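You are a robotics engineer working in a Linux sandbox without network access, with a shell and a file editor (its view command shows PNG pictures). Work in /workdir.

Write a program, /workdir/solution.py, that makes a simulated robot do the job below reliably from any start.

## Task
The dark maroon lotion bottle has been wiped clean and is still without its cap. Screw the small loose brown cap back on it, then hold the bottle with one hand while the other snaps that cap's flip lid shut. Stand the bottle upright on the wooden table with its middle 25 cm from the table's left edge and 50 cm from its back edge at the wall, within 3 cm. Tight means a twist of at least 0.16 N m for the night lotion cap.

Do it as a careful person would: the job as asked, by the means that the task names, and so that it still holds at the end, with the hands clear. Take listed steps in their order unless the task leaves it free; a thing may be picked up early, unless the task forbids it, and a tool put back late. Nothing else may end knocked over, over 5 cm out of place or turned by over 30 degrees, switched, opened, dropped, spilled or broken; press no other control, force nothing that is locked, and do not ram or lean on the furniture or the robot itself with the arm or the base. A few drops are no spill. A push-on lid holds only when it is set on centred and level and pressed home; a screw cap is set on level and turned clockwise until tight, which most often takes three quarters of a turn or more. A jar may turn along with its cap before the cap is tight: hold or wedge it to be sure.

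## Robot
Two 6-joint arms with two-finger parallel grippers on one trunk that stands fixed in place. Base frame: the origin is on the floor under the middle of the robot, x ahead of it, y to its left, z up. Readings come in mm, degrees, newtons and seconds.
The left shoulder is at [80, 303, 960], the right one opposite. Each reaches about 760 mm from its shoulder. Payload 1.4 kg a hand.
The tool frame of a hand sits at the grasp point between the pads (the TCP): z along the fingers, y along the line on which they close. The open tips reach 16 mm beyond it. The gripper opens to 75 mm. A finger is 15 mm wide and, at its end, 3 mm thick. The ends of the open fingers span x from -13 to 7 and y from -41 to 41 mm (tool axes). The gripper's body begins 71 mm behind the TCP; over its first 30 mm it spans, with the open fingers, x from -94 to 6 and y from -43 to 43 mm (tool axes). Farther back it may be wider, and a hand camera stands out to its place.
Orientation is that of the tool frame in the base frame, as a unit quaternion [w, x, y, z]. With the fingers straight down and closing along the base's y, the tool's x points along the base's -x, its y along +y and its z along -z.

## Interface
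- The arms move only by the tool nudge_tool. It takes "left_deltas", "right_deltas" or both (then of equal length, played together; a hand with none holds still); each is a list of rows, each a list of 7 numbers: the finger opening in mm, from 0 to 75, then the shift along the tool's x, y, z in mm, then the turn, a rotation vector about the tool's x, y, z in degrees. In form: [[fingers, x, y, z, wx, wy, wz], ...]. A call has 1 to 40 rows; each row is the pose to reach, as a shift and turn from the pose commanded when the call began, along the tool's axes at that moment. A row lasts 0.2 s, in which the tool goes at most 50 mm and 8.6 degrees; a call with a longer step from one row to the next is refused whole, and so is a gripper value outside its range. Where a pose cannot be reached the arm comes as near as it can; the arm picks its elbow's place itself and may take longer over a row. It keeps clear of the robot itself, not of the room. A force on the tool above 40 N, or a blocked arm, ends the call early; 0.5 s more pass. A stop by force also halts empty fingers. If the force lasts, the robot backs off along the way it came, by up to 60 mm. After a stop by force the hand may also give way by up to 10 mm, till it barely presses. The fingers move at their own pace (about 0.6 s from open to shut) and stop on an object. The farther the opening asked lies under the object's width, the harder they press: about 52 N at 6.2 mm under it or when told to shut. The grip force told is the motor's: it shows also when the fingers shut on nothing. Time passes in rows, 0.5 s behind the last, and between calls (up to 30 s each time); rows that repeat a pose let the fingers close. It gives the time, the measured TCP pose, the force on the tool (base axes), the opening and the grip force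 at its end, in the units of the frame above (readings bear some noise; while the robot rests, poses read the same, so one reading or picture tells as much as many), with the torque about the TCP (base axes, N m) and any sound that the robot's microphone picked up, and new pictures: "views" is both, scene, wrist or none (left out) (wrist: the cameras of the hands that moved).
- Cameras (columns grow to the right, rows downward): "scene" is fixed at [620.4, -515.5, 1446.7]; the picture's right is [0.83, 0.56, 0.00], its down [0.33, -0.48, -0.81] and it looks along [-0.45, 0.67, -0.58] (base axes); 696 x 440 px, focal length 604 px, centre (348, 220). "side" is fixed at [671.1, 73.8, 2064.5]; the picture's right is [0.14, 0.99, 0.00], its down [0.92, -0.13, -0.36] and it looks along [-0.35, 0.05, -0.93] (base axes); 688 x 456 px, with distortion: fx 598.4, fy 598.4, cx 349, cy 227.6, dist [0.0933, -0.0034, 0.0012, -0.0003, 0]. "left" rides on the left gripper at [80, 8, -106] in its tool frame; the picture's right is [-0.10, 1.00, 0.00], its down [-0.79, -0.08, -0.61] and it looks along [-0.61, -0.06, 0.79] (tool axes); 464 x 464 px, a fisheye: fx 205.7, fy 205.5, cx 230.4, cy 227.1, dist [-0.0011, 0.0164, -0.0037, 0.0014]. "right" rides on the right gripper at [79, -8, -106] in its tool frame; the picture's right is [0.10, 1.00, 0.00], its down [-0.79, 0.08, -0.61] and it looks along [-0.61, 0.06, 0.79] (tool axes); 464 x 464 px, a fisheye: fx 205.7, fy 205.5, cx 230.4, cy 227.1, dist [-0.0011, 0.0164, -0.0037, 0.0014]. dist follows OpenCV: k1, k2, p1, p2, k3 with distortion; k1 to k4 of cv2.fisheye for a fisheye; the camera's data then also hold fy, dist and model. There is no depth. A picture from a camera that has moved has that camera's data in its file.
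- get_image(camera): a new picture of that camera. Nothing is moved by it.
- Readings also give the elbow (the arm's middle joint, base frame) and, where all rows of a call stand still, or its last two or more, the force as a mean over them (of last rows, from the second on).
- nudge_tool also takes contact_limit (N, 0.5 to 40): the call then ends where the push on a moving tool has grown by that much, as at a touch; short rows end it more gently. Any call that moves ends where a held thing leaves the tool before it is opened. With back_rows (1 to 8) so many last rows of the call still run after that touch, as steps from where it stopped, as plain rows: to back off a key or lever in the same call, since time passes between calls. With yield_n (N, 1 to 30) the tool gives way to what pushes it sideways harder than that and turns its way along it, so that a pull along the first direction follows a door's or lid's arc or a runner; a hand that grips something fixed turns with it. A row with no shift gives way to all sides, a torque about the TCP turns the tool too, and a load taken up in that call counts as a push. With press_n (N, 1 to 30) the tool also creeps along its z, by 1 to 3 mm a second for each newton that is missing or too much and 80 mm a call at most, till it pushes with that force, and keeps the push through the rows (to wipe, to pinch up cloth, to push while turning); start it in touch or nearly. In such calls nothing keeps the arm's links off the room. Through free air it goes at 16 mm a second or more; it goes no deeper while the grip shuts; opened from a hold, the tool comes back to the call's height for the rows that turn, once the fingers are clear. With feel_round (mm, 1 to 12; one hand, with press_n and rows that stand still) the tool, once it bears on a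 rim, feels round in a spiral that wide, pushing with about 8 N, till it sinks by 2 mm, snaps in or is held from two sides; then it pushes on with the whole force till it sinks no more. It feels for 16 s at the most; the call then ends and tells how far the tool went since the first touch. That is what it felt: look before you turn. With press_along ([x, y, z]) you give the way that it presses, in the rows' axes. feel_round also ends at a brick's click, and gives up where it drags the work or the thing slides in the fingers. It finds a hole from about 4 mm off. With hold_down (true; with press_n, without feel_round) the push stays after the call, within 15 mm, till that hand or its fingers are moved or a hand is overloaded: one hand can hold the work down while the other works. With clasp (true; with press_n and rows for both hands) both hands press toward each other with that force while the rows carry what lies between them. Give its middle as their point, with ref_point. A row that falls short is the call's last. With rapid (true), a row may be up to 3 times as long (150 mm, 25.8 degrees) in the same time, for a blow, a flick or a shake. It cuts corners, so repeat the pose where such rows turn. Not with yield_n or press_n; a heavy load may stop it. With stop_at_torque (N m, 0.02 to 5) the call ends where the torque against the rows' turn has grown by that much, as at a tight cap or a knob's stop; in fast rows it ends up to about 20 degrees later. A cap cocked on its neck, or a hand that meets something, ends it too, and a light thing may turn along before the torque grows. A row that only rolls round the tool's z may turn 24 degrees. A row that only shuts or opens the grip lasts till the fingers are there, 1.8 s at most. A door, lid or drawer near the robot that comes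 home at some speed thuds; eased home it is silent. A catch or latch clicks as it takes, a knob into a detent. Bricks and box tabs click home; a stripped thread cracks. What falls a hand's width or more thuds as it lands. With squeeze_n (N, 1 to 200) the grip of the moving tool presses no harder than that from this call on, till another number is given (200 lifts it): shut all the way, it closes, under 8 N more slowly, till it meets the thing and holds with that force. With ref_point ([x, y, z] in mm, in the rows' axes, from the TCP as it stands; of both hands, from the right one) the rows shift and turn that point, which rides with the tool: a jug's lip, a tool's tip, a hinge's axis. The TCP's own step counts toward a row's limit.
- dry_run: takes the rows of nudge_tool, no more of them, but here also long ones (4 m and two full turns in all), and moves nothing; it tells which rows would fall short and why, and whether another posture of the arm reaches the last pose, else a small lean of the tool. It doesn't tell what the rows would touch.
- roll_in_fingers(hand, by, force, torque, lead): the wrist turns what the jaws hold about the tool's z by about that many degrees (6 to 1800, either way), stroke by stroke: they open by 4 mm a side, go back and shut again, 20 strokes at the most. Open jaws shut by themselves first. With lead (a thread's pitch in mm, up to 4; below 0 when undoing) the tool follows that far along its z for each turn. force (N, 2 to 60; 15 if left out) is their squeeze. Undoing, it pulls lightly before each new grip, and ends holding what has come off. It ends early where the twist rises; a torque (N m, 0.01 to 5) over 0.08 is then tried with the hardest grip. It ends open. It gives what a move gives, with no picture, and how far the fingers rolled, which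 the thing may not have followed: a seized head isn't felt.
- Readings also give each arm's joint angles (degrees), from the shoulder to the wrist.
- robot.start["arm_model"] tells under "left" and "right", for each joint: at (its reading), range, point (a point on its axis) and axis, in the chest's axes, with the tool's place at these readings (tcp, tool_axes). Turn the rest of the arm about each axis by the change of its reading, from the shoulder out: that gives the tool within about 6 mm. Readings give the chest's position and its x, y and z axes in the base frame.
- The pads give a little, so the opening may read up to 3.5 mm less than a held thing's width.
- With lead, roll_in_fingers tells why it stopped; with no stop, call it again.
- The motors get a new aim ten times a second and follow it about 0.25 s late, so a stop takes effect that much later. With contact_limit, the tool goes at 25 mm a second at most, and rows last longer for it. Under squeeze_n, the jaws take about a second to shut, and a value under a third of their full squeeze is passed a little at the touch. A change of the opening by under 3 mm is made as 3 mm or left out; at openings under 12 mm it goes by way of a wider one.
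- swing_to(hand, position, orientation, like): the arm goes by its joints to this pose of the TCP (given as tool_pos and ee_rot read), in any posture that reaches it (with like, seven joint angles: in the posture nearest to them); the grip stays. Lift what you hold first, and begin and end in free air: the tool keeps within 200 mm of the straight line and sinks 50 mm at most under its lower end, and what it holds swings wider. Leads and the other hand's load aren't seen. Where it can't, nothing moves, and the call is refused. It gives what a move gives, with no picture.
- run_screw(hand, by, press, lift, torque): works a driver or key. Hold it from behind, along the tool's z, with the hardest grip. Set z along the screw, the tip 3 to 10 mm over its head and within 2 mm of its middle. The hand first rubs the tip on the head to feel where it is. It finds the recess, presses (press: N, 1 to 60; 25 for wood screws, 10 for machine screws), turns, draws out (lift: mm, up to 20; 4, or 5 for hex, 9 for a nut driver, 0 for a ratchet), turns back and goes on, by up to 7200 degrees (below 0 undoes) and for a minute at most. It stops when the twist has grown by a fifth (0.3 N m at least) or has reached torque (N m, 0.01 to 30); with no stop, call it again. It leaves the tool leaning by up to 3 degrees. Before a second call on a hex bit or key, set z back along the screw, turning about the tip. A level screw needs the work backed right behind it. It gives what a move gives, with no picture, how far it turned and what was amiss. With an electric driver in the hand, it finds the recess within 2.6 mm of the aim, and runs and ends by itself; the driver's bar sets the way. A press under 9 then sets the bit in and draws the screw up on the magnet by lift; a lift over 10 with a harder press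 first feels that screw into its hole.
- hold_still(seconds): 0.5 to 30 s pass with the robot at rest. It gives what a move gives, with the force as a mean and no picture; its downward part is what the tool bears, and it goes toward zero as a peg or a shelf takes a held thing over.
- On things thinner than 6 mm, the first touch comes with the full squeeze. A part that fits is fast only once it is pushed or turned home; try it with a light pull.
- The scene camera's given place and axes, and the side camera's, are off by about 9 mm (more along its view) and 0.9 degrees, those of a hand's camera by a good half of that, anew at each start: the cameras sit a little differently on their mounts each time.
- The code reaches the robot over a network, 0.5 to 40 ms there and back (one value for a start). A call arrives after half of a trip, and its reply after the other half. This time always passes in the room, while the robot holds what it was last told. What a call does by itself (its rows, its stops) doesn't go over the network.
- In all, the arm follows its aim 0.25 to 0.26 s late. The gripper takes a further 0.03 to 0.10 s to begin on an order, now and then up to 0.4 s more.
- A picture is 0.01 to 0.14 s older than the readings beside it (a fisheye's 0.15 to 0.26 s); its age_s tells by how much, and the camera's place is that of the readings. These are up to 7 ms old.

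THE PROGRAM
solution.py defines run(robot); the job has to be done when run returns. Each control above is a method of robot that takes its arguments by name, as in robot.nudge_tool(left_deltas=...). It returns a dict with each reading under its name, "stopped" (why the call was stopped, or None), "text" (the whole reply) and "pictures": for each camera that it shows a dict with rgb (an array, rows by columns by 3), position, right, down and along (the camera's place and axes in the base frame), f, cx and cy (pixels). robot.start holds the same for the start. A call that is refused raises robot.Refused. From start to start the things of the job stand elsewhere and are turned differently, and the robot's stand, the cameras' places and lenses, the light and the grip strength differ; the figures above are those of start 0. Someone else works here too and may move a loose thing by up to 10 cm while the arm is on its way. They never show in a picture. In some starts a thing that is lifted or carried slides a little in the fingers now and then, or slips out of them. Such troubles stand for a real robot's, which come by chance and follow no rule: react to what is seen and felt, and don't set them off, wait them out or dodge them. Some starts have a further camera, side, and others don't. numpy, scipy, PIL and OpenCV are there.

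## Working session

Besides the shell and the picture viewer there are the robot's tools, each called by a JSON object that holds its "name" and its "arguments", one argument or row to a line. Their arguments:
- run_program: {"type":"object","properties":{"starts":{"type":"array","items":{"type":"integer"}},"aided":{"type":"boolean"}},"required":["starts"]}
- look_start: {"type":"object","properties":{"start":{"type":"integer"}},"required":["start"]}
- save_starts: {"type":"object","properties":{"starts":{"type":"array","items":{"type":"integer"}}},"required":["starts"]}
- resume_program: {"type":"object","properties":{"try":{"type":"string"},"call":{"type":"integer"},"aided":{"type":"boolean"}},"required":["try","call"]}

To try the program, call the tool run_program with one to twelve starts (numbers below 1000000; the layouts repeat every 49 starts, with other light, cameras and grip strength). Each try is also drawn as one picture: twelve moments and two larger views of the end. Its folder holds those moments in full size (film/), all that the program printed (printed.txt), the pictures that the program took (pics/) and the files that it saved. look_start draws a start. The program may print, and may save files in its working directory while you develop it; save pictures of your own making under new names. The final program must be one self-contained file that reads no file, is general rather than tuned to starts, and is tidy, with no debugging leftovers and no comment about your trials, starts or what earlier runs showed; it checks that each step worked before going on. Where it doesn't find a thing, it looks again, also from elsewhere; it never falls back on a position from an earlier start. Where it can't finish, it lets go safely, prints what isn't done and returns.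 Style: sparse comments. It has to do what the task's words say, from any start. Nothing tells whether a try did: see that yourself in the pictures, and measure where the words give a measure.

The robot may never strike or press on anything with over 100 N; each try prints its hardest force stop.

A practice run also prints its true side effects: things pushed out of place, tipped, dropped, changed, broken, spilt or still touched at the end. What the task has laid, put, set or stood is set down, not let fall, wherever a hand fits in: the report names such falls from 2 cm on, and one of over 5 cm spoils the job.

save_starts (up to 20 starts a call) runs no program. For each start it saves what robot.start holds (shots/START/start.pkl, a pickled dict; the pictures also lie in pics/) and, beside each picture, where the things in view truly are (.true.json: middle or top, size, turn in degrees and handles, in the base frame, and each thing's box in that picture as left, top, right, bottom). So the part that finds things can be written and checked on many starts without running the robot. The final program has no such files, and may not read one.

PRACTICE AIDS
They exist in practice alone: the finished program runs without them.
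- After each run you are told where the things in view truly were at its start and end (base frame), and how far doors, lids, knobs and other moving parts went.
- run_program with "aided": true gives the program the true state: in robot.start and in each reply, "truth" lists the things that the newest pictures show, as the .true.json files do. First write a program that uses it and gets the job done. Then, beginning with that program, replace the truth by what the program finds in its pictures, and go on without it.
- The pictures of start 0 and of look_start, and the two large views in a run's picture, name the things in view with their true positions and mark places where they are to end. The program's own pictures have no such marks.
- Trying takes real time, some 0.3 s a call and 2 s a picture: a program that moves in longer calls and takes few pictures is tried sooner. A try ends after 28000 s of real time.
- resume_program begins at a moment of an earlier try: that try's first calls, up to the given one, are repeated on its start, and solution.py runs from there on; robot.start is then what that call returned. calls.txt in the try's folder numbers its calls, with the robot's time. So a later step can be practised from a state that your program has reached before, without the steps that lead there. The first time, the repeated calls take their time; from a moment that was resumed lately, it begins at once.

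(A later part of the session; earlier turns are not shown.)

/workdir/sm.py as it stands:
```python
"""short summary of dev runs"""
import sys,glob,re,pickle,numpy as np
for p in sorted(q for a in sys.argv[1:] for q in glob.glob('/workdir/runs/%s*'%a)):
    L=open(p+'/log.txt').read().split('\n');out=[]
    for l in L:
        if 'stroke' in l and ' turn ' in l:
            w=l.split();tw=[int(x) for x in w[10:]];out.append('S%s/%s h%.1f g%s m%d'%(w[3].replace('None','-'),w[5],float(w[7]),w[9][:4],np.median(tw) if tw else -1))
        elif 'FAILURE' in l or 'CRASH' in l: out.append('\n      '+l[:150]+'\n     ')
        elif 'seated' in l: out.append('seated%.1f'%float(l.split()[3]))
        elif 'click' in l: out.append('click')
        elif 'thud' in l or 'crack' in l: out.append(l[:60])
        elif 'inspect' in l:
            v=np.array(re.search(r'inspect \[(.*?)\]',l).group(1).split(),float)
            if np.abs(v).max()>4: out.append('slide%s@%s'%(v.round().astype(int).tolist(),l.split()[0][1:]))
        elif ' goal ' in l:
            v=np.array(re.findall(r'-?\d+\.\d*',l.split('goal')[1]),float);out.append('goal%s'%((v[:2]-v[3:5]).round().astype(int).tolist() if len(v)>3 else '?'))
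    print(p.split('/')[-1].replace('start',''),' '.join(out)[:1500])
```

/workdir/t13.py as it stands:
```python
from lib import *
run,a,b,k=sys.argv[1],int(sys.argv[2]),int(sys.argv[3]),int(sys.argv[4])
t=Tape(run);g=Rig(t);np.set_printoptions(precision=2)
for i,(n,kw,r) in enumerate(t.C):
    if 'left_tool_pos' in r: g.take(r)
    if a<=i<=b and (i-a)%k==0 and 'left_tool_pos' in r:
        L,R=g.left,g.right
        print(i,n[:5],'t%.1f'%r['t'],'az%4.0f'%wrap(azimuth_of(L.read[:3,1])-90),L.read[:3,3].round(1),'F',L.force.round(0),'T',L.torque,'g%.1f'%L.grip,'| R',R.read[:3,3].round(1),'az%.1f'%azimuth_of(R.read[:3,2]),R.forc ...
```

{"name": "run_program", "arguments": {
  "starts": [114,122,123,124,126,127,128,129,130,131,133,134]
}}

```text
start 114: the program ran to its end; ended at 357 s after 296 calls; force stops 0; side effects: none; picture: runs/026_start114/film.png
truly, at the start (base frame, mm): night lotion bottle middle [417.0, 26.0, 815.0], turned 77.0 degrees; night lotion flip lid middle [421.0, 151.0, 783.0], turned to 100.0 degrees (shut 0.0, open 150.0); wooden table top [597.0, -280.0, 750.0], turned -90.0 degrees; night lotion cap middle [400.0, 151.0, 759.0], turned -90.0 degrees
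truly, at the end (base frame, mm): night lotion bottle middle [593.0, 102.0, 815.0], turned 154.0 degrees; night lotion flip lid middle [593.0, 102.0, 893.0], turned to -0.0 degrees (shut 0.0, open 150.0); wooden table top [597.0, -280.0, 750.0], turned -90.0 degrees; crumpled wet wipe middle [644.0, -326.0, 762.0], its own corners [[578.0, -287.0, 778.0], [610.0, -363.0, 753.0], [680.0, -380.0, 770.0], [669.0, -283.0, 753.0]], 54% lying open; night lotion cap middle [593.0, 102.0, 880.0], turned -67.0 degrees
truly, parts that move: night lotion flip lid turns from 0 (shut) to 150 (open) degrees: 100 at the start, -0 to 100.4 on the way, -0 at the end; elbow rub flip lid turns from 0 (shut) to 150 (open) degrees: -0 at the start, -0 to -0 on the way, -0 at the end; hand lotion flip lid turns from 0 (shut) to 150 (open) degrees: -0 at the start, -0 to -0 on the way, -0 at the end; foot talc flip lid turns from 0 (shut) to 150 (open) degrees: -0 at the start, -0 to -0 on the way, -0 at the end
Done.

start 122: the program ran to its end; ended at 357 s after 293 calls; force stops 0; side effects: none; picture: runs/026_start122/film.png
truly, at the start (base frame, mm): night lotion bottle middle [391.0, -21.0, 815.0], turned -114.0 degrees; night lotion flip lid middle [371.0, 131.0, 783.0], turned to 100.0 degrees (shut 0.0, open 150.0); wooden table top [548.0, -280.0, 750.0], turned -90.0 degrees; night lotion cap middle [350.0, 131.0, 759.0], turned -90.0 degrees
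truly, at the end (base frame, mm): night lotion bottle middle [545.0, 102.0, 815.0], turned -22.0 degrees; night lotion flip lid middle [545.0, 101.0, 893.0], turned to -0.0 degrees (shut 0.0, open 150.0); wooden table top [548.0, -280.0, 750.0], turned -90.0 degrees; crumpled wet wipe middle [594.0, -326.0, 762.0], its own corners [[528.0, -287.0, 778.0], [560.0, -363.0, 753.0], [630.0, -380.0, 770.0], [619.0, -283.0, 753.0]], 54% lying open; night lotion cap middle [545.0, 102.0, 880.0], turned -36.0 degrees; fresh wet wipe middle [640.0, -441.0, 760.0], its own corners [[564.0, -422.0, 760.0], [565.0, -460.0, 760.0], [715.0, -460.0, 760.0], [714.0, -422.0, 760.0]], 65% lying open; pack of wet wipes middle [640.0, -442.0, 759.0]; plastic basket middle [673.0, -393.0, 788.0], turned -90.0 degrees
truly, parts that move: night lotion flip lid turns from 0 (shut) to 150 (open) degrees: 100 at the start, -0 to 100.4 on the way, -0 at the end; elbow rub flip lid turns from 0 (shut) to 150 (open) degrees: -0 at the start, -0 to -0 on the way, -0 at the end; hand lotion flip lid turns from 0 (shut) to 150 (open) degrees: -0 at the start, -0 to -0 on the way, -0 at the end; foot talc flip lid turns from 0 (shut) to 150 (open) degrees: -0 at the start, -0 to -0 on the way, -0 at the end
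Done.

start 123: the program ran to its end; ended at 353 s after 279 calls; force stops 0; side effects: none; picture: runs/026_start123/film.png
truly, at the start (base frame, mm): night lotion bottle middle [382.0, -66.0, 815.0], turned -157.0 degrees; night lotion flip lid middle [286.0, 50.0, 783.0], turned to 100.0 degrees (shut 0.0, open 150.0); wooden table top [498.0, -230.0, 750.0], turned -90.0 degrees; night lotion cap middle [265.0, 50.0, 759.0], turned -90.0 degrees; crumpled wet wipe middle [544.0, -276.0, 762.0], its own corners [[478.0, -237.0, 778.0], [510.0, -313.0, 753.0], [580.0, -330.0, 770.0], [569.0, -233.0, 753.0]], 54% lying open; fresh wet wipe middle [590.0, -391.0, 760.0], its own corners [[514.0, -372.0, 760.0], [515.0, -410.0, 760.0], [665.0, -410.0, 760.0], [664.0, -372.0, 760.0]], 65% lying open; pack of wet wipes middle [590.0, -392.0, 759.0]; dish cloth middle [493.0, -692.0, 751.0], its own corners [[398.0, -593.0, 751.0], [393.0, -781.0, 751.0], [581.0, -788.0, 751.0], [587.0, -600.0, 751.0]], 100% lying open; plastic basket middle [623.0, -343.0, 788.0], turned -90.0 degrees; elbow rub flip lid middle [716.0, 71.0, 893.0], turned to -0.0 degrees (shut 0.0, open 150.0); elbow rub cap middle [716.0, 71.0, 880.0], turned -94.0 degrees
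truly, at the end (base frame, mm): night lotion bottle middle [496.0, 153.0, 815.0], turned 155.0 degrees; night lotion flip lid middle [495.0, 153.0, 893.0], turned to -0.0 degrees (shut 0.0, open 150.0); wooden table top [498.0, -230.0, 750.0], turned -90.0 degrees; night lotion cap middle [496.0, 153.0, 880.0], turned -36.0 degrees; crumpled wet wipe middle [544.0, -276.0, 762.0], its own corners [[478.0, -237.0, 778.0], [510.0, -313.0, 753.0], [580.0, -330.0, 770.0], [569.0, -233.0, 753.0]], 54% lying open; fresh wet wipe middle [590.0, -391.0, 760.0], its own corners [[514.0, -372.0, 760.0], [515.0, -410.0, 760.0], [665.0, -410.0, 760.0], [664.0, -372.0, 760.0]], 65% lying open; pack of wet wipes middle [590.0, -392.0, 759.0]; plastic basket middle [623.0, -343.0, 788.0], turned -90.0 degrees; dish cloth middle [493.0, -692.0, 751.0], its own corners [[398.0, -593.0, 751.0], [393.0, -781.0, 751.0], [581.0, -788.0, 751.0], [587.0, -600.0, 751.0]], 100% lying open
truly, parts that move: night lotion flip lid turns from 0 (shut) to 150 (open) degrees: 100 at the start, -0 to 100.4 on the way, -0 at the end; elbow rub flip lid turns from 0 (shut) to 150 (open) degrees: -0 at the start, -0 to -0 on the way, -0 at the end; hand lotion flip lid turns from 0 (shut) to 150 (open) degrees: -0 at the start, -0 to -0 on the way, -0 at the end; foot talc flip lid turns from 0 (shut) to 150 (open) degrees: -0 at the start, -0 to -0 on the way, -0 at the end
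Done.

start 124: the program ran to its end; ended at 383 s after 308 calls; force stops 0; side effects: none; picture: runs/026_start124/film.png
truly, at the start (base frame, mm): night lotion bottle middle [386.0, -221.0, 815.0], turned 108.0 degrees; night lotion flip lid middle [421.0, -41.0, 783.0], turned to 100.0 degrees (shut 0.0, open 150.0); wooden table top [597.0, -280.0, 750.0], turned -90.0 degrees; night lotion cap middle [400.0, -41.0, 759.0], turned -90.0 degrees
truly, at the end (base frame, mm): night lotion bottle middle [602.0, 103.0, 815.0], turned 151.0 degrees; night lotion flip lid middle [602.0, 102.0, 893.0], turned to -0.0 degrees (shut 0.0, open 150.0); wooden table top [597.0, -280.0, 750.0], turned -90.0 degrees; crumpled wet wipe middle [644.0, -326.0, 762.0], its own corners [[578.0, -287.0, 778.0], [610.0, -363.0, 753.0], [680.0, -380.0, 770.0], [669.0, -283.0, 753.0]], 54% lying open; night lotion cap middle [602.0, 103.0, 880.0], turned -50.0 degrees
truly, parts that move: night lotion flip lid turns from 0 (shut) to 150 (open) degrees: 100 at the start, -0 to 100.4 on the way, -0 at the end; elbow rub flip lid turns from 0 (shut) to 150 (open) degrees: -0 at the start, -0 to -0 on the way, -0 at the end; hand lotion flip lid turns from 0 (shut) to 150 (open) degrees: -0 at the start, -0 to -0 on the way, -0 at the end; foot talc flip lid turns from 0 (shut) to 150 (open) degrees: -0 at the start, -0 to -0 on the way, -0 at the end
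Trouble: there is no way for the bottle
Trouble: the bottle has moved
Done.

start 126: the program ran to its end; ended at 362 s after 283 calls; force stops 0; side effects: none; picture: runs/026_start126/film.png
truly, at the start (base frame, mm): night lotion bottle middle [387.0, -216.0, 815.0], turned 90.0 degrees; night lotion flip lid middle [371.0, -71.0, 783.0], turned to 100.0 degrees (shut 0.0, open 150.0); wooden table top [547.0, -280.0, 750.0], turned -90.0 degrees; night lotion cap middle [350.0, -71.0, 759.0], turned -90.0 degrees
truly, at the end (base frame, mm): night lotion bottle middle [559.0, 103.0, 815.0], turned 152.0 degrees; night lotion flip lid middle [559.0, 102.0, 893.0], turned to -0.0 degrees (shut 0.0, open 150.0); wooden table top [547.0, -280.0, 750.0], turned -90.0 degrees; crumpled wet wipe middle [594.0, -326.0, 762.0], its own corners [[528.0, -287.0, 778.0], [560.0, -363.0, 753.0], [630.0, -380.0, 770.0], [619.0, -283.0, 753.0]], 54% lying open; night lotion cap middle [559.0, 103.0, 880.0], turned -40.0 degrees; fresh wet wipe middle [639.0, -441.0, 760.0], its own corners [[564.0, -423.0, 760.0], [564.0, -460.0, 760.0], [714.0, -460.0, 760.0], [714.0, -422.0, 760.0]], 65% lying open; pack of wet wipes middle [640.0, -442.0, 759.0]; plastic basket middle [673.0, -394.0, 788.0], turned -90.0 degrees
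truly, parts that move: night lotion flip lid turns from 0 (shut) to 150 (open) degrees: 100 at the start, -0 to 100.4 on the way, -0 at the end; elbow rub flip lid turns from 0 (shut) to 150 (open) degrees: -0 at the start, -0 to -0 on the way, -0 at the end; hand lotion flip lid turns from 0 (shut) to 150 (open) degrees: -0 at the start, -0 to -0 on the way, -0 at the end; foot talc flip lid turns from 0 (shut) to 150 (open) degrees: -0 at the start, -0 to -0 on the way, -0 at the end
Done.

start 127: the program ran to its end; ended at 355 s after 284 calls; force stops 0; side effects: none; picture: runs/026_start127/film.png
truly, at the start (base frame, mm): night lotion bottle middle [576.0, -108.0, 815.0], turned 50.0 degrees; night lotion flip lid middle [385.0, 0.0, 783.0], turned to 100.0 degrees (shut 0.0, open 150.0); wooden table top [497.0, -280.0, 750.0], turned -90.0 degrees; night lotion cap middle [364.0, 0.0, 759.0], turned -90.0 degrees; crumpled wet wipe middle [544.0, -326.0, 762.0], its own corners [[478.0, -287.0, 778.0], [510.0, -363.0, 753.0], [580.0, -380.0, 770.0], [569.0, -283.0, 753.0]], 54% lying open
truly, at the end (base frame, mm): night lotion bottle middle [500.0, 105.0, 815.0], turned -21.0 degrees; night lotion flip lid middle [500.0, 104.0, 893.0], turned to -0.0 degrees (shut 0.0, open 150.0); wooden table top [497.0, -280.0, 750.0], turned -90.0 degrees; crumpled wet wipe middle [544.0, -326.0, 762.0], its own corners [[478.0, -287.0, 778.0], [510.0, -363.0, 753.0], [580.0, -380.0, 770.0], [569.0, -283.0, 753.0]], 54% lying open; fresh wet wipe middle [589.0, -441.0, 760.0], its own corners [[514.0, -423.0, 760.0], [514.0, -460.0, 760.0], [664.0, -460.0, 760.0], [664.0, -422.0, 760.0]], 65% lying open; pack of wet wipes middle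 [590.0, -442.0, 759.0]; night lotion cap middle [500.0, 105.0, 880.0], turned -38.0 degrees; plastic basket middle [623.0, -394.0, 788.0], turned -90.0 degrees; folded wet wipe middle [658.0, -320.0, 755.0], its own corners [[625.0, -282.0, 753.0], [624.0, -282.0, 753.0], [625.0, -283.0, 754.0], [626.0, -283.0, 754.0]], 27% lying open
truly, parts that move: night lotion flip lid turns from 0 (shut) to 150 (open) degrees: 100 at the start, -0 to 100.4 on the way, -0 at the end; elbow rub flip lid turns from 0 (shut) to 150 (open) degrees: -0 at the start, -0 to -0 on the way, -0 at the end; hand lotion flip lid turns from 0 (shut) to 150 (open) degrees: -0 at the start, -0 to -0 on the way, -0 at the end; foot talc flip lid turns from 0 (shut) to 150 (open) degrees: -0 at the start, -0 to -0 on the way, -0 at the end
Done.

start 128: the program ran to its end; ended at 327 s after 267 calls; force stops 0; side effects: none; picture: runs/026_start128/film.png
truly, at the start (base frame, mm): night lotion bottle middle [591.0, -74.0, 815.0], turned 137.0 degrees; night lotion flip lid middle [551.0, 50.0, 783.0], turned to 100.0 degrees (shut 0.0, open 150.0); wooden table top [597.0, -230.0, 750.0], turned -90.0 degrees; night lotion cap middle [530.0, 50.0, 759.0], turned -90.0 degrees; crumpled wet wipe middle [644.0, -276.0, 762.0], its own corners [[578.0, -237.0, 778.0], [610.0, -313.0, 753.0], [680.0, -330.0, 770.0], [669.0, -233.0, 753.0]], 54% lying open
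truly, at the end (base frame, mm): night lotion bottle middle [602.0, 153.0, 815.0], turned 151.0 degrees; night lotion flip lid middle [602.0, 152.0, 893.0], turned to -0.0 degrees (shut 0.0, open 150.0); wooden table top [597.0, -230.0, 750.0], turned -90.0 degrees; night lotion cap middle [602.0, 153.0, 880.0], turned -43.0 degrees; crumpled wet wipe middle [644.0, -276.0, 762.0], its own corners [[578.0, -237.0, 778.0], [610.0, -313.0, 753.0], [680.0, -330.0, 770.0], [669.0, -233.0, 753.0]], 54% lying open
truly, parts that move: night lotion flip lid turns from 0 (shut) to 150 (open) degrees: 100 at the start, -0 to 100.4 on the way, -0 at the end; elbow rub flip lid turns from 0 (shut) to 150 (open) degrees: -0 at the start, -0 to -0 on the way, -0 at the end; hand lotion flip lid turns from 0 (shut) to 150 (open) degrees: -0 at the start, -0 to -0 on the way, -0 at the end; foot talc flip lid turns from 0 (shut) to 150 (open) degrees: -0 at the start, -0 to -0 on the way, -0 at the end
Done.

start 129: the program ran to its end; ended at 414 s after 335 calls; force stops 0; side effects: none; picture: runs/026_start129/film.png
truly, at the start (base frame, mm): night lotion bottle middle [613.0, -192.0, 815.0], turned 162.0 degrees; night lotion flip lid middle [442.0, 0.0, 783.0], turned to 100.0 degrees (shut 0.0, open 150.0); wooden table top [547.0, -280.0, 750.0], turned -90.0 degrees; night lotion cap middle [421.0, 0.0, 759.0], turned -90.0 degrees; crumpled wet wipe middle [594.0, -326.0, 762.0], its own corners [[528.0, -287.0, 778.0], [560.0, -363.0, 753.0], [630.0, -380.0, 770.0], [619.0, -283.0, 753.0]], 54% lying open; plastic basket middle [673.0, -394.0, 788.0], turned -90.0 degrees; fresh wet wipe middle [639.0, -441.0, 760.0], its own corners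 [[564.0, -423.0, 760.0], [564.0, -460.0, 760.0], [714.0, -460.0, 760.0], [714.0, -422.0, 760.0]], 65% lying open; pack of wet wipes middle [640.0, -442.0, 759.0]
truly, at the end (base frame, mm): night lotion bottle middle [555.0, 103.0, 815.0], turned 158.0 degrees; night lotion flip lid middle [555.0, 103.0, 893.0], turned to -0.0 degrees (shut 0.0, open 150.0); wooden table top [547.0, -280.0, 750.0], turned -90.0 degrees; crumpled wet wipe middle [594.0, -326.0, 762.0], its own corners [[528.0, -287.0, 778.0], [560.0, -363.0, 753.0], [630.0, -380.0, 770.0], [619.0, -283.0, 753.0]], 54% lying open; night lotion cap middle [555.0, 103.0, 880.0], turned -71.0 degrees; fresh wet wipe middle [639.0, -441.0, 760.0], its own corners [[564.0, -423.0, 760.0], [564.0, -460.0, 760.0], [714.0, -460.0, 760.0], [714.0, -422.0, 760.0]], 65% lying open; pack of wet wipes middle [640.0, -442.0, 759.0]; plastic basket middle [673.0, -394.0, 788.0], turned -90.0 degrees
truly, parts that move: night lotion flip lid turns from 0 (shut) to 150 (open) degrees: 100 at the start, -0 to 100.5 on the way, -0 at the end; elbow rub flip lid turns from 0 (shut) to 150 (open) degrees: -0 at the start, -0 to -0 on the way, -0 at the end; hand lotion flip lid turns from 0 (shut) to 150 (open) degrees: -0 at the start, -0 to -0 on the way, -0 at the end; foot talc flip lid turns from 0 (shut) to 150 (open) degrees: -0 at the start, -0 to -0 on the way, -0 at the end
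Trouble: the left arm was stopped: stopped in row 5 (left hand): the held thing left the tool; the commanded pose is now the measured one
Done.

start 130: the program ran to its end; ended at 342 s after 279 calls; force stops 0; side effects: none; picture: runs/026_start130/film.png
truly, at the start (base frame, mm): night lotion bottle middle [431.0, -213.0, 815.0], turned 76.0 degrees; night lotion flip lid middle [436.0, -50.0, 783.0], turned to 100.0 degrees (shut 0.0, open 150.0); wooden table top [548.0, -330.0, 750.0], turned -90.0 degrees; night lotion cap middle [415.0, -50.0, 759.0], turned -90.0 degrees; crumpled wet wipe middle [594.0, -376.0, 762.0], its own corners [[528.0, -337.0, 778.0], [560.0, -413.0, 753.0], [630.0, -430.0, 770.0], [619.0, -333.0, 753.0]], 54% lying open
truly, at the end (base frame, mm): night lotion bottle middle [555.0, 53.0, 815.0], turned -25.0 degrees; night lotion flip lid middle [555.0, 53.0, 893.0], turned to -0.0 degrees (shut 0.0, open 150.0); wooden table top [548.0, -330.0, 750.0], turned -90.0 degrees; crumpled wet wipe middle [594.0, -376.0, 762.0], its own corners [[528.0, -337.0, 778.0], [560.0, -413.0, 753.0], [630.0, -430.0, 770.0], [619.0, -333.0, 753.0]], 54% lying open; fresh wet wipe middle [640.0, -491.0, 760.0], its own corners [[564.0, -472.0, 760.0], [565.0, -510.0, 760.0], [715.0, -510.0, 760.0], [714.0, -472.0, 760.0]], 65% lying open; pack of wet wipes middle [640.0, -492.0, 759.0]; plastic basket middle [673.0, -443.0, 788.0], turned -90.0 degrees; night lotion cap middle [555.0, 53.0, 880.0], turned -40.0 degrees
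truly, parts that move: night lotion flip lid turns from 0 (shut) to 150 (open) degrees: 100 at the start, -0 to 100.4 on the way, -0 at the end; elbow rub flip lid turns from 0 (shut) to 150 (open) degrees: -0 at the start, -0 to -0 on the way, -0 at the end; hand lotion flip lid turns from 0 (shut) to 150 (open) degrees: -0 at the start, -0 to -0 on the way, -0 at the end; foot talc flip lid turns from 0 (shut) to 150 (open) degrees: -0 at the start, -0 to -0 on the way, -0 at the end
Done.

start 131: the program ran to its end; ended at 345 s after 275 calls; force stops 0; side effects: none; picture: runs/026_start131/film.png
truly, at the start (base frame, mm): night lotion bottle middle [568.0, -100.0, 815.0], turned 20.0 degrees; night lotion flip lid middle [559.0, 0.0, 783.0], turned to 100.0 degrees (shut 0.0, open 150.0); wooden table top [597.0, -280.0, 750.0], turned -90.0 degrees; night lotion cap middle [538.0, 0.0, 759.0], turned -90.0 degrees
truly, at the end (base frame, mm): night lotion bottle middle [602.0, 102.0, 815.0], turned -31.0 degrees; night lotion flip lid middle [601.0, 102.0, 893.0], turned to -0.0 degrees (shut 0.0, open 150.0); wooden table top [597.0, -280.0, 750.0], turned -90.0 degrees; crumpled wet wipe middle [644.0, -326.0, 762.0], its own corners [[578.0, -287.0, 778.0], [610.0, -363.0, 753.0], [680.0, -380.0, 770.0], [669.0, -283.0, 753.0]], 54% lying open; night lotion cap middle [602.0, 102.0, 880.0], turned -44.0 degrees
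truly, parts that move: night lotion flip lid turns from 0 (shut) to 150 (open) degrees: 100 at the start, -0 to 100.4 on the way, -0 at the end; foot talc flip lid turns from 0 (shut) to 150 (open) degrees: -0 at the start, -0 to -0 on the way, -0 at the end; elbow rub flip lid turns from 0 (shut) to 150 (open) degrees: -0 at the start, -0 to -0 on the way, -0 at the end; hand lotion flip lid turns from 0 (shut) to 150 (open) degrees: -0 at the start, -0 to -0 on the way, -0 at the end
Done.

start 133: the program ran to its end; ended at 337 s after 277 calls; force stops 0; side effects: none; picture: runs/026_start133/film.png
truly, at the start (base frame, mm): night lotion bottle middle [520.0, -85.0, 815.0], turned -34.0 degrees; night lotion flip lid middle [321.0, 63.0, 783.0], turned to 100.0 degrees (shut 0.0, open 150.0); wooden table top [498.0, -330.0, 750.0], turned -90.0 degrees; night lotion cap middle [300.0, 63.0, 759.0], turned -90.0 degrees; crumpled wet wipe middle [544.0, -376.0, 762.0], its own corners [[478.0, -337.0, 778.0], [510.0, -413.0, 753.0], [580.0, -430.0, 770.0], [569.0, -333.0, 753.0]], 54% lying open; fresh wet wipe middle [590.0, -491.0, 760.0], its own corners [[514.0, -472.0, 760.0], [515.0, -510.0, 760.0], [665.0, -510.0, 760.0], [664.0, -472.0, 760.0]], 65% lying open; pack of wet wipes middle [590.0, -492.0, 759.0]; plastic basket middle [623.0, -443.0, 788.0], turned -90.0 degrees
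truly, at the end (base frame, mm): night lotion bottle middle [501.0, 53.0, 815.0], turned -24.0 degrees; night lotion flip lid middle [500.0, 53.0, 893.0], turned to -0.0 degrees (shut 0.0, open 150.0); wooden table top [498.0, -330.0, 750.0], turned -90.0 degrees; crumpled wet wipe middle [544.0, -376.0, 762.0], its own corners [[478.0, -337.0, 778.0], [510.0, -413.0, 753.0], [580.0, -430.0, 770.0], [569.0, -333.0, 753.0]], 54% lying open; fresh wet wipe middle [590.0, -491.0, 760.0], its own corners [[514.0, -472.0, 760.0], [515.0, -510.0, 760.0], [665.0, -510.0, 760.0], [664.0, -472.0, 760.0]], 65% lying open; pack of wet wipes middle [590.0, -492.0, 759.0]; plastic basket middle [623.0, -443.0, 788.0], turned -90.0 degrees; night lotion cap middle [501.0, 53.0, 880.0], turned -39.0 degrees; folded wet wipe middle [658.0, -370.0, 755.0], its own corners [[625.0, -332.0, 753.0], [624.0, -332.0, 753.0], [625.0, -333.0, 754.0], [626.0, -332.0, 754.0]], 27% lying open
truly, parts that move: night lotion flip lid turns from 0 (shut) to 150 (open) degrees: 100 at the start, -0 to 100.4 on the way, -0 at the end; elbow rub flip lid turns from 0 (shut) to 150 (open) degrees: -0 at the start, -0 to -0 on the way, -0 at the end; hand lotion flip lid turns from 0 (shut) to 150 (open) degrees: -0 at the start, -0 to -0 on the way, -0 at the end; foot talc flip lid turns from 0 (shut) to 150 (open) degrees: -0 at the start, -0 to -0 on the way, -0 at the end
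Done.

start 134: the program ran to its end; ended at 343 s after 272 calls; force stops 0; side effects: none; picture: runs/026_start134/film.png
truly, at the start (base frame, mm): night lotion bottle middle [505.0, -172.0, 815.0], turned -95.0 degrees; night lotion flip lid middle [426.0, -50.0, 783.0], turned to 100.0 degrees (shut 0.0, open 150.0); wooden table top [497.0, -330.0, 750.0], turned -90.0 degrees; night lotion cap middle [405.0, -50.0, 759.0], turned -90.0 degrees; crumpled wet wipe middle [544.0, -376.0, 762.0], its own corners [[478.0, -337.0, 778.0], [510.0, -413.0, 753.0], [580.0, -430.0, 770.0], [569.0, -333.0, 753.0]], 54% lying open
truly, at the end (base frame, mm): night lotion bottle middle [506.0, 52.0, 815.0], turned -30.0 degrees; night lotion flip lid middle [506.0, 52.0, 893.0], turned to -0.0 degrees (shut 0.0, open 150.0); wooden table top [497.0, -330.0, 750.0], turned -90.0 degrees; crumpled wet wipe middle [544.0, -376.0, 762.0], its own corners [[478.0, -337.0, 778.0], [510.0, -413.0, 753.0], [580.0, -430.0, 770.0], [569.0, -333.0, 753.0]], 54% lying open; fresh wet wipe middle [589.0, -491.0, 760.0], its own corners [[514.0, -473.0, 760.0], [514.0, -510.0, 760.0], [664.0, -510.0, 760.0], [664.0, -472.0, 760.0]], 65% lying open; pack of wet wipes middle [590.0, -492.0, 759.0]; plastic basket middle [623.0, -444.0, 788.0], turned -90.0 degrees; night lotion cap middle [506.0, 52.0, 880.0], turned -40.0 degrees; folded wet wipe middle [658.0, -370.0, 755.0], its own corners [[625.0, -332.0, 753.0], [624.0, -332.0, 753.0], [625.0, -333.0, 754.0], [626.0, -333.0, 754.0]], 27% lying open
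truly, parts that move: night lotion flip lid turns from 0 (shut) to 150 (open) degrees: 100 at the start, -0 to 100.4 on the way, -0 at the end; elbow rub flip lid turns from 0 (shut) to 150 (open) degrees: -0 at the start, -0 to -0 on the way, -0 at the end; hand lotion flip lid turns from 0 (shut) to 150 (open) degrees: -0 at the start, -0 to -0 on the way, -0 at the end; foot talc flip lid turns from 0 (shut) to 150 (open) degrees: -0 at the start, -0 to -0 on the way, -0 at the end
Done.
```

```bash
cd /workdir && python3 sm.py 026 | grep -v '^ *$' | cut -c1-220; echo; grep -n -B14 -A32 "no way for" runs/026_start124/log.txt | cut -c1-170
```

```text
026_114 goal? S-/52 h-5.7 g29.7 m7 seated-5.5 S-/182 h-6.2 g29.7 m8 S-/366 h-9.4 g29.0 m9 S28/394 h-8.9 g28.7 m31 S4/398 h-7.1 g28.7 m48 click
026_122 goal? S-/52 h-5.9 g29.6 m7 seated-5.9 S-/182 h-6.0 g29.4 m7 S184/366 h-8.9 g29.1 m8 S4/370 h-9.5 g29.1 m51 click
026_123 goal? S-/52 h-6.6 g29.6 m5 seated-6.5 S-/182 h-6.9 g29.6 m7 S182/364 h-10.6 g29.0 m9 S4/368 h-9.4 g28.8 m46 click
026_124 goal? 
      [70 103] FAILURE in bring : there is no way for the bottle
      slide[-2, 0, 3, 0, 13, 1]@95 
      [104 145] FAILURE in let_go : the bottle has moved
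      S-/52 h-5.5 g29.7 m7 seated-5.3 S-/182 h-5.0 g29.4 m9 S-/366 h-8.2 g29.0 m9 S10/376 h-8.4 g29.0 m38 click
026_126 goal? S-/52 h-6.4 g29.6 m7 seated-6.4 S-/182 h-6.0 g29.6 m7 S182/364 h-10.3 g28.9 m9 S4/368 h-10.6 g29.0 m44 click
026_127 goal? S-/52 h-6.1 g29.5 m9 seated-6.1 S-/182 h-5.8 g29.5 m8 S184/366 h-9.6 g28.9 m9 S4/370 h-9.5 g28.9 m48 click
026_128 goal? S-/52 h-4.6 g29.4 m9 seated-4.7 S-/182 h-4.7 g29.4 m9 S184/366 h-9.6 g29.0 m10 S4/370 h-9.2 g29.0 m43 click
026_129 goal? S-/52 h-5.7 g29.5 m7 seated-5.6 S-/182 h-5.5 g29.5 m8 S-/366 h-9.9 g29.2 m9 S32/398 h-10.5 g29.2 m31 S4/402 h-9.0 g28.8 m49 click 
      [291 357] FAILURE in bring : the left arm was stopped: stopped in row 5 (left hand): the held thing left the tool; the commanded pose is now the measu
      slide[-4, 0, 15, 0, 2, 0]@327
026_130 goal? S-/52 h-6.4 g29.4 m8 seated-6.2 S-/182 h-6.3 g29.4 m6 S-/362 h-10.4 g29.4 m8 S8/370 h-9.9 g29.2 m39 click
026_131 goal? S-/52 h-5.5 g29.5 m7 seated-5.3 S-/182 h-5.4 g29.5 m9 S184/366 h-8.2 g28.8 m11 S4/370 h-8.0 g28.8 m45 click
026_133 goal? slide[0, 0, 5, 1, 0, 1]@76 S-/52 h-6.0 g29.5 m7 seated-6.1 S-/182 h-7.2 g29.5 m8 S-/362 h-9.9 g29.1 m9 S6/368 h-12.1 g29.3 m44 click
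026_134 goal? S-/52 h-6.7 g29.6 m5 seated-6.7 S-/182 h-6.8 g29.6 m7 S-/362 h-9.5 g28.9 m7 S4/366 h-10.1 g28.9 m43 click

16-[43 70]    inspect [ 0.4 -0.1 -1.9  0.1 -0.1  1.1] g 29.40 (398.7 -40.3 752.0 y-1 t0.2) T-
17-[43 70]    grip 29.40 vs plan [-0.  -0.1  0.4  0.5  0.1  1.3]
18-[43 70] bring left (450.0 230.0 750.0 y0 t0.0)
19-[49 77]    inspect [ 0.2 -0.  -0.1  0.  -0.1  0.1] g 29.40 (453.4 229.6 769.1 y0 t0.6) T-
20-[51 80] let_go
21-[56 85]    spot= cap 1.75 (449.8 230.9 750.0 y-0 t0.0) T-
22-[57 88] hold_bottle
23-[57 88] take right bottle az0 p75u w34
24-[60 93]    spot= bottle 1.43 (385.9 -222.1 750.0 y108 t0.0) T-
25-[63 96]    spot= bottle 1.42 (386.0 -222.5 750.0 y108 t0.0) T-
26-[66 99]    spot= bottle 1.40 (386.1 -222.7 750.0 y108 t0.0) T-
27-[70 103]    inspect [ 1.3  0.6  1.   0.3 -0.1  0.9] g 34.60 (386.8 -224.0 749.0 y107 t0.3) T-
28-[70 103]    grip 34.60 vs plan [ 0.7  0.6 -1.2  0.7  0.   0.5]
29-[70 103] bring right (395.0 80.0 750.0 y-22 t0.0)
30:[70 103] FAILURE in bring : there is no way for the bottle
31-[70 103] recover
32-[70 103] withdraw
33-[70 103] withdraw
34-[76 114] screw_cap
35-[76 114] ready_cap
36-[76 114] hold_bottle
37-[76 114] take right bottle az-180 p75u w34
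38-[79 120]    spot= bottle 1.59 (384.6 -224.3 750.0 y109 t0.0) T-
39-[82 122]    spot= bottle 1.53 (384.4 -223.7 750.0 y108 t0.0) T-
40-[85 126]    spot= bottle 1.41 (384.2 -223.7 750.0 y108 t0.0) T-
41-[89 129]    inspect [-0.9 -0.8  0.3  1.2 -0.7  1.5] g 34.60 (383.2 -224.3 749.8 y107 t1.3) T-
42-[89 129]    grip 34.60 vs plan [-0.5 -0.8 -1.2  1.6 -0.5  1.6]
43-[89 129] bring right (395.0 80.0 750.0 y158 t0.0)
44-[95 137]    inspect [-2.1 -0.3  2.7 -0.4 13.2  0.9] g 34.60 (369.8 87.5 768.1 y157 t13.2) T-
45-[97 139] let_go
46-[102 145]    spot= bottle 0.02 (393.5 78.1 750.0 y158 t0.0) T-
47-[104 145]    search bottle 1.69
48-[104 145]    spot bottle 1.69 (416.9 69.6 750.0 y157 t0.0) T-
49-[104 145] FAILURE in let_go : the bottle has moved
50-[104 145] recover
51-[104 145] withdraw
52-[104 145] withdraw
53-[106 153] screw_cap
54-[106 153] ready_cap
55-[106 153] hold_bottle
56-[106 153] take right bottle az-180 p21u w34
57-[109 161]    spot= bottle 1.57 (416.7 69.8 750.0 y159 t0.0) T-
58-[112 164]    spot= bottle 1.35 (416.1 69.9 750.0 y159 t0.0) T-
59-[115 167]    spot= bottle 1.41 (416.3 70.0 750.0 y159 t0.0) T-
60-[119 171]    inspect [-0.5 -0.5 -1.1  0.1 -1.   0.2] g 34.60 (416.2 68.0 751.3 y158 t1.0) T-
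61-[119 171]    grip 34.60 vs plan [-0.5 -0.4 -3.   0.8 -1.   0.5]
62-[119 171] bring right (395.0 80.0 750.0 y158 t0.0)
```

```bash
cd /workdir && grep -n -B14 -A32 "FAILURE" runs/026_start129/log.txt | cut -c1-190
```

```text
72-[260 310]    sight cap 1.89 (404.3 97.2 872.5 y24 t0.0) T-
73-[265 319]    | heard: click
74-[266 320] carry_to_goal
75-[267 324] let_go
76-[272 329]    spot= bottle 1.43 (403.5 97.9 750.7 y160 t0.0) T-
77-[273 336] take left bottle az-180 p60 w34
78-[276 340]    spot= bottle 1.58 (404.4 98.1 750.7 y161 t0.0) T-
79-[279 343]    spot= bottle 1.57 (404.0 98.7 750.7 y162 t0.0) T-
80-[282 346]    spot= bottle 1.62 (403.6 98.1 750.7 y161 t0.0) T-
81-[285 349]    spot= bottle 1.63 (404.0 99.0 750.7 y163 t0.0) T-
82-[289 353]    inspect [-0.  -0.5  0.7  0.4 -0.3  0.9] g 34.60 (404.3 98.3 750.0 y162 t0.5) T-
83-[289 353]    grip 34.60 vs plan [-0.1 -0.5  2.7  0.3 -0.3 -1.7]
84-[289 353] bring left (553.9 102.0 750.0 y160 t0.0)
85-[291 357]    | stopped in row 5 (left hand): the held thing left the tool; the commanded pose is now the measured one
86:[291 357] FAILURE in bring : the left arm was stopped: stopped in row 5 (left hand): the held thing left the tool; the commanded pose is now the measured one
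87-[291 357] recover
88-[291 357] withdraw
89-[296 365] withdraw
90-[296 365] find
91-[301 371]    search bottle 1.51
92-[301 371]    spot bottle 1.51 (406.2 101.0 750.0 y159 t0.0) T-
93-[302 377] carry_to_goal
94-[302 377] take left bottle az-180 p60 w34
95-[305 381]    spot= bottle 1.57 (406.3 101.1 750.0 y160 t0.0) T-
96-[308 384]    spot= bottle 1.53 (405.5 101.7 750.0 y160 t0.0) T-
97-[311 387]    spot= bottle 1.63 (405.3 102.0 750.0 y162 t0.0) T-
98-[314 390]    spot= bottle 1.55 (405.1 101.0 750.0 y159 t0.0) T-
99-[317 393]    spot= bottle 1.60 (405.4 102.4 750.0 y164 t0.0) T-
100-[321 396]    inspect [-0.1 -0.4  0.4  0.4 -0.4  1. ] g 34.60 (405.7 101.4 749.6 y163 t0.6) T-
101-[321 396]    grip 34.60 vs plan [ 1.5 -0.5  0.2  0.7 -0.4 -4.1]
102-[321 396] bring left (553.9 102.0 750.0 y159 t0.0)
103-[327 403]    inspect [-4.5  0.3 15.1 -0.2  1.6  0.1] g 34.60 (548.3 105.7 753.5 y159 t1.7) T-
104-[329 405] let_go
105-[334 410]    spot= bottle 1.46 (556.3 103.0 750.0 y157 t0.0) T-
106-[335 414] withdraw
107-[335 414] withdraw
```

```bash
cd /workdir && export OMP_NUM_THREADS=1 OPENBLAS_NUM_THREADS=1 && cat t21.py; cat src/g_fit.py; python3 rp.py 026_start124 026_start129
```

```text
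from lib import *
ims=[]
run=sys.argv[1];N=[int(a) for a in sys.argv[2:]]
for n,name,capped,held,res,d,tool,T,first in pickle.load(open('v/di_%s.pkl'%run,'rb')):
    if n in N:
        th=things()[name];v=fat(d)
        if capped: th.solid=CAPPED_BOTTLE
        F=[]
        for drop,s in SLIDES:
            ly=inverse(raised(held,drop));p,q,k=fit([v],th.solid.placed(ly),np.eye(4),np.array(s,float));F.append((p@ly,q,th.covered([v],p@ly),k))
        t=T['night lotion '+name]
        print(n,name,'true z',t['foot_top_z'][0],'tilt',t['tilt'],*['| %s q%.2f c%.0f n%d'%(difference(inverse(p),held).round(),q,c,k) for p,q,c,k in F])
        a=overlay(v,[(th.solid,F[0][0]),(th.solid,inverse(res))],g=.5)
        v.rgb=np.repeat((255*np.clip(th.evidence(v)*.5+.5,0,1)).astype('uint8')[...,None],3,2)
        ims.append(np.vstack([a,overlay(v,[(th.solid,F[0][0]),(th.solid,inverse(res))],g=1)]))
cv2.imwrite('v/a.png',np.hstack(ims))


# ---------------------------------------------------------------- outlines

def spaced(line, pixels, spacing=2):
    """Points along a line at even steps in a picture, with the line's direction at each."""
    run = np.r_[0, np.cumsum(np.linalg.norm(np.diff(pixels, axis=0), axis=1) + 1e-6)]
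    place = np.interp(np.arange(spacing / 2, run[-1], spacing), run, np.arange(len(run)))
    ways = np.diff(line, axis=0)[place.astype(int)]
    return line[place.astype(int)] + ways * (place % 1)[:, None], unit(ways)


class Solid:
    """Convex pieces, some points deep inside them, and the rim of a glossy face that shows like an outline."""

    def __init__(self, *parts, core=None, face=None):
        self.parts, self.core, self.face = parts, core, face
        self.corners = np.vstack(parts)
        self.points = filled([part[::max(len(part) // 14, 1)] for part in parts], 12)

    def at(self, pose):
        return [carry(pose, part) for part in self.parts]

    def placed(self, pose):
        return Solid(*self.at(pose), face=None if self.face is None else carry(pose, self.face))

    def balls(self, pose):
        return balls(carry(pose, self.points), 2)

    def outline(self, view, pose):
        ahead = unit(carry(pose, self.corners.mean(0)) - view.position)
        right = unit(np.cross(view.pose[:3, 1], ahead))
        basis = np.column_stack([right, np.cross(ahead, right)]) * view.focal[0]

        def flat(points):
            ray = points - view.position
            return ray @ basis / np.maximum(ray @ ahead, 10)[:, None]

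        rings, parts = [], self.at(pose)
        if self.face is not None:
            face = carry(pose, self.face)
            parts += [face] * int(unit(face.mean(0) - parts[0].mean(0)) @ ahead < -.3)
        for part in parts:
            order = cv2.convexHull(flat(part).astype(np.float32), returnPoints=False).ravel()
            rings.append(part[np.r_[order, order[0]]])
        corners, found = [flat(ring) for ring in rings], []
        for k, (ring, own) in enumerate(zip(rings, corners)):
            points, ways = spaced(ring, own)
            bare, pixels = np.ones(len(points), bool), flat(points)
            for other in corners[k == len(self.parts):len(self.parts)]:
                if other is not own:
                    inward = unit(np.diff(other, axis=0) + 1e-9)[:, ::-1] * [-1, 1]
                    bare &= (pixels @ inward.T - (other[:-1] * inward).sum(1)).min(1) < -1
            found.append(np.hstack([points, ways])[bare])
        return np.hsplit(np.vstack(found), 2)


class Fingertips:
    """The edges of both fingers that their own camera sees."""

    EDGE = np.array([(-26, .8, -6), (-16.5, 0, 3.6), (-4.4, -.2, 15.6), (-1.7, -.2, 16.9), (7.9, -.3, 16.3),
                     (6.9, 2.5, 16.3), (6.2, 5.1, 4), (4.7, 8.1, -6), (5, 12.2, -17)])

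    def __init__(self, opening):
        self.lines = [((self.EDGE + (0, opening / 2, 0)) * (1, side, 1))[::side] for side in (-1, 1)]

    def outline(self, view, pose):
        lines = [carry(pose, line) for line in self.lines]
        return np.hsplit(np.vstack([np.hstack(spaced(line, view.project(line), 1.5)) for line in lines]), 2)


def edge_profiles(view, shape, pose, reach):
    """Across each visible point of the outline: how much the picture brightens outward, and how the point moves."""
    points, ways = shape.outline(view, pose)
    pixels = view.project(points)
    seen = sample(view.free, pixels) > .5
    points, ways, pixels = points[seen], ways[seen], pixels[seen]
    outward = unit(view.project(points + .1 * ways) - pixels + 1e-12)[:, ::-1] * [1, -1]
    slopes = ((view.project(points[:, None] + .1 * np.eye(3)) - pixels[:, None]) * outward[:, None]).sum(-1) * 10
    across = pixels[:, None] + outward[:, None] * np.arange(-reach - 1, reach + 2)[:, None]
    rise = 0
    for image in view.contrasts:
        values = sample(image, across)
        rise = np.maximum(rise, (values[:, 2:] - values[:, :-2]) / (ndimage.uniform_filter1d(values, 7)[:, 1:-1] + 14))
    rise = rise * (sample(view.free, across[:, 1:-1]) > .9)
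    return rise, np.hstack([slopes, np.cross(points - pose[:3, 3], slopes) * RAD])


def fit(views, shape, expected, spread, scales=(1, .6, .35, .2)):
    """The pose near the expected one whose outline lies best on edges, how well it does, and on how many points."""
    spread = np.maximum(spread, 1e-3)
    pose, chance = expected, np.random.default_rng(0)

    def profiles(reach):
        return [np.vstack(both) for both in zip(*[edge_profiles(view, shape, pose, reach) for view in views])]

    rise, motion = profiles(3)
    if len(rise) < 12:
        return expected, 0., 0
    for scale in scales:
        sway = np.linalg.norm(motion * spread * scale, axis=1)
        reach = int(np.clip(2.5 * np.percentile(sway, 80), 4, 45))
        rise, motion = profiles(reach)
        if len(rise) < 12:
            return expected, 0., 0
        votes = ndimage.gaussian_filter1d(ndimage.maximum_filter1d(rise / (rise + .25), 1 + 2 * (reach // 14)),
                                          .5 + reach / 16)
        steps, best = np.zeros((1, 6)), np.zeros(6)
        for narrow in (1, .4, .2):
            steps = np.vstack([best, best + chance.normal(size=(160, 6)) * spread * scale * narrow])
            places = np.clip(np.round(steps @ motion.T).astype(int) + reach, 0, 2 * reach)
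            cost = (((difference(pose, expected) + steps) / spread) ** 2).sum(1) / 2
            best = steps[(votes[np.arange(len(votes)), places].sum(1) - cost).argmax()]
        pose = displaced(pose, best)
    offsets = np.arange(-3, 4)
    for width in (2, 1.5, 1.2, 1.2, 1.2):
        rise, motion = profiles(3)
        near = rise ** 2 * np.exp(-(offsets / width) ** 2 / 2)
        gaps, strength = near @ offsets / (near.sum(1) + 1e-9), np.sqrt(near.max(1))
        weighted = motion.T * (strength / (strength + .15)) ** 2 / (1 + gaps ** 2) * 2
        pose = displaced(pose, np.linalg.solve(weighted @ motion + np.diag(spread ** -2),
                                               1.3 * weighted @ gaps - difference(pose, expected) / spread ** 2))
    rise = profiles(3)[0][:, 3]
    return pose, (rise / (rise + .25)).sum() / max(len(rise), 12), len(rise)
('026_start124', 308, 309, 24)
('026_start129', 335, 336, 26)
```

```bash
cd /workdir && export OMP_NUM_THREADS=1 OPENBLAS_NUM_THREADS=1 && sed -i "s/t=T\['night lotion '+name\]/t=T.get('night lotion '+name,dict(foot_top_z=[0],tilt=0))/" t21.py && python3 t21.py 026_start124 89 95; sed -n 88,104p runs/026_start124/calls.txt; python3 t13.py 026_start124 89 102 1; ls runs/026_start124/pics | sed -n 20,34p
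```

```text
89 bottle true z 0 tilt 0 | [-0. -0. -0.  0. -0.  0.] q0.47 c2637 n82 | [-1. -1.  1.  1. -1.  1.] q0.47 c2624 n78 | [-1. -1.  1.  1. -1.  2.] q0.46 c2628 n75 | [-2. -1.  2.  1. -2.  2.] q0.46 c2635 n74 | [-1. -1. 26.  1.  0.  2.] q0.36 c2188 n94
95 bottle true z 0 tilt 0 | [-0. -0.  0. -0. -0. -0.] q0.47 c2438 n86 | [-1. -0.  1. -0. -1.  0.] q0.44 c2423 n77 | [-2. -1.  2.  0. -1.  2.] q0.42 c2426 n79 | [-2. -0.  3. -0. 13.  1.] q0.61 c2670 n69 | [-2. -1. 27. -0.  0.  3.] q0.36 c1967 n96
88 128.9 s hold_still
89 128.9 s get_image
90 130.3 s nudge_tool
91 134.5 s nudge_tool
92 135.5 s hold_still
93 135.5 s get_image
94 136.8 s hold_still
95 136.8 s get_image
96 138.2 s nudge_tool
97 139.3 s nudge_tool
98 140.2 s nudge_tool
99 141.8 s nudge_tool
100 143.7 s nudge_tool
101 144.7 s hold_still
102 144.7 s get_image
103 144.9 s get_image
104 145.0 s get_image
90 nudge t130.3 az   0 [279.7 400.5 968.4] F [2. 1. 1.] T [ 0.05 -0.02  0.07] g74.5 | R [ 384.  -224.2  854.4] az-74.7 [ 0. -0. -4.] 0.02
91 nudge t134.5 az   0 [279.6 400.5 968.4] F [1. 0. 0.] T [ 0.03 -0.05  0.02] g74.5 | R [395.9  80.6 861.2] az-26.7 [-3. -7. -2.] -0.04
92 hold_ t135.5 az   0 [279.6 400.5 968.4] F [2. 0. 1.] T [-0.01 -0.02  0.03] g74.5 | R [395.9  80.6 861.2] az-26.7 [-2. -6. -1.] 0.00
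94 hold_ t136.8 az   0 [279.6 400.5 968.4] F [ 2.  0. -0.] T [ 0.04 -0.01  0.02] g74.5 | R [395.9  80.7 861.2] az-26.7 [-3. -7. -2.] -0.01
96 nudge t138.2 az   0 [279.5 400.4 968.4] F [ 2. -0. -1.] T [0.04 0.01 0.07] g74.5 | R [397.7  79.9 846.8] az-23.5 [1. 3. 1.] 0.03
97 nudge t139.3 az   0 [279.5 400.4 968.4] F [1. 1. 1.] T [ 0.02 -0.03  0.03] g74.5 | R [399.7  79.  845.9] az-24.0 [-3. -6.  2.] 0.05
98 nudge t140.2 az   0 [279.5 400.4 968.4] F [ 2. -0. -0.] T [ 0.02 -0.02  0.01] g74.5 | R [399.1  79.5 846.3] az-23.7 [ 0. -1.  0.] 0.00
99 nudge t141.8 az   0 [279.5 400.4 968.4] F [2. 1. 0.] T [0.   0.   0.05] g74.5 | R [399.1  79.5 846.3] az-23.7 [-1.  1.  0.] 0.04
100 nudge t143.7 az  -0 [279.5 400.4 968.4] F [ 1.  1. -0.] T [ 0.04  0.   -0.01] g74.5 | R [399.9  79.1 927.2] az-24.4 [-2. -4. -2.] 0.03
101 hold_ t144.7 az  -0 [279.5 400.4 968.4] F [ 2.  1. -0.] T [ 0.04 -0.04  0.03] g74.5 | R [399.9  79.1 927.3] az-24.4 [-2. -4. -2.] -0.02
018_left.png
022_left.json
022_left.png
027_right.json
027_right.png
031_right.json
031_right.png
035_right.json
035_right.png
040_left.json
040_left.png
043_left.json
043_left.png
047_left.json
047_left.png
```

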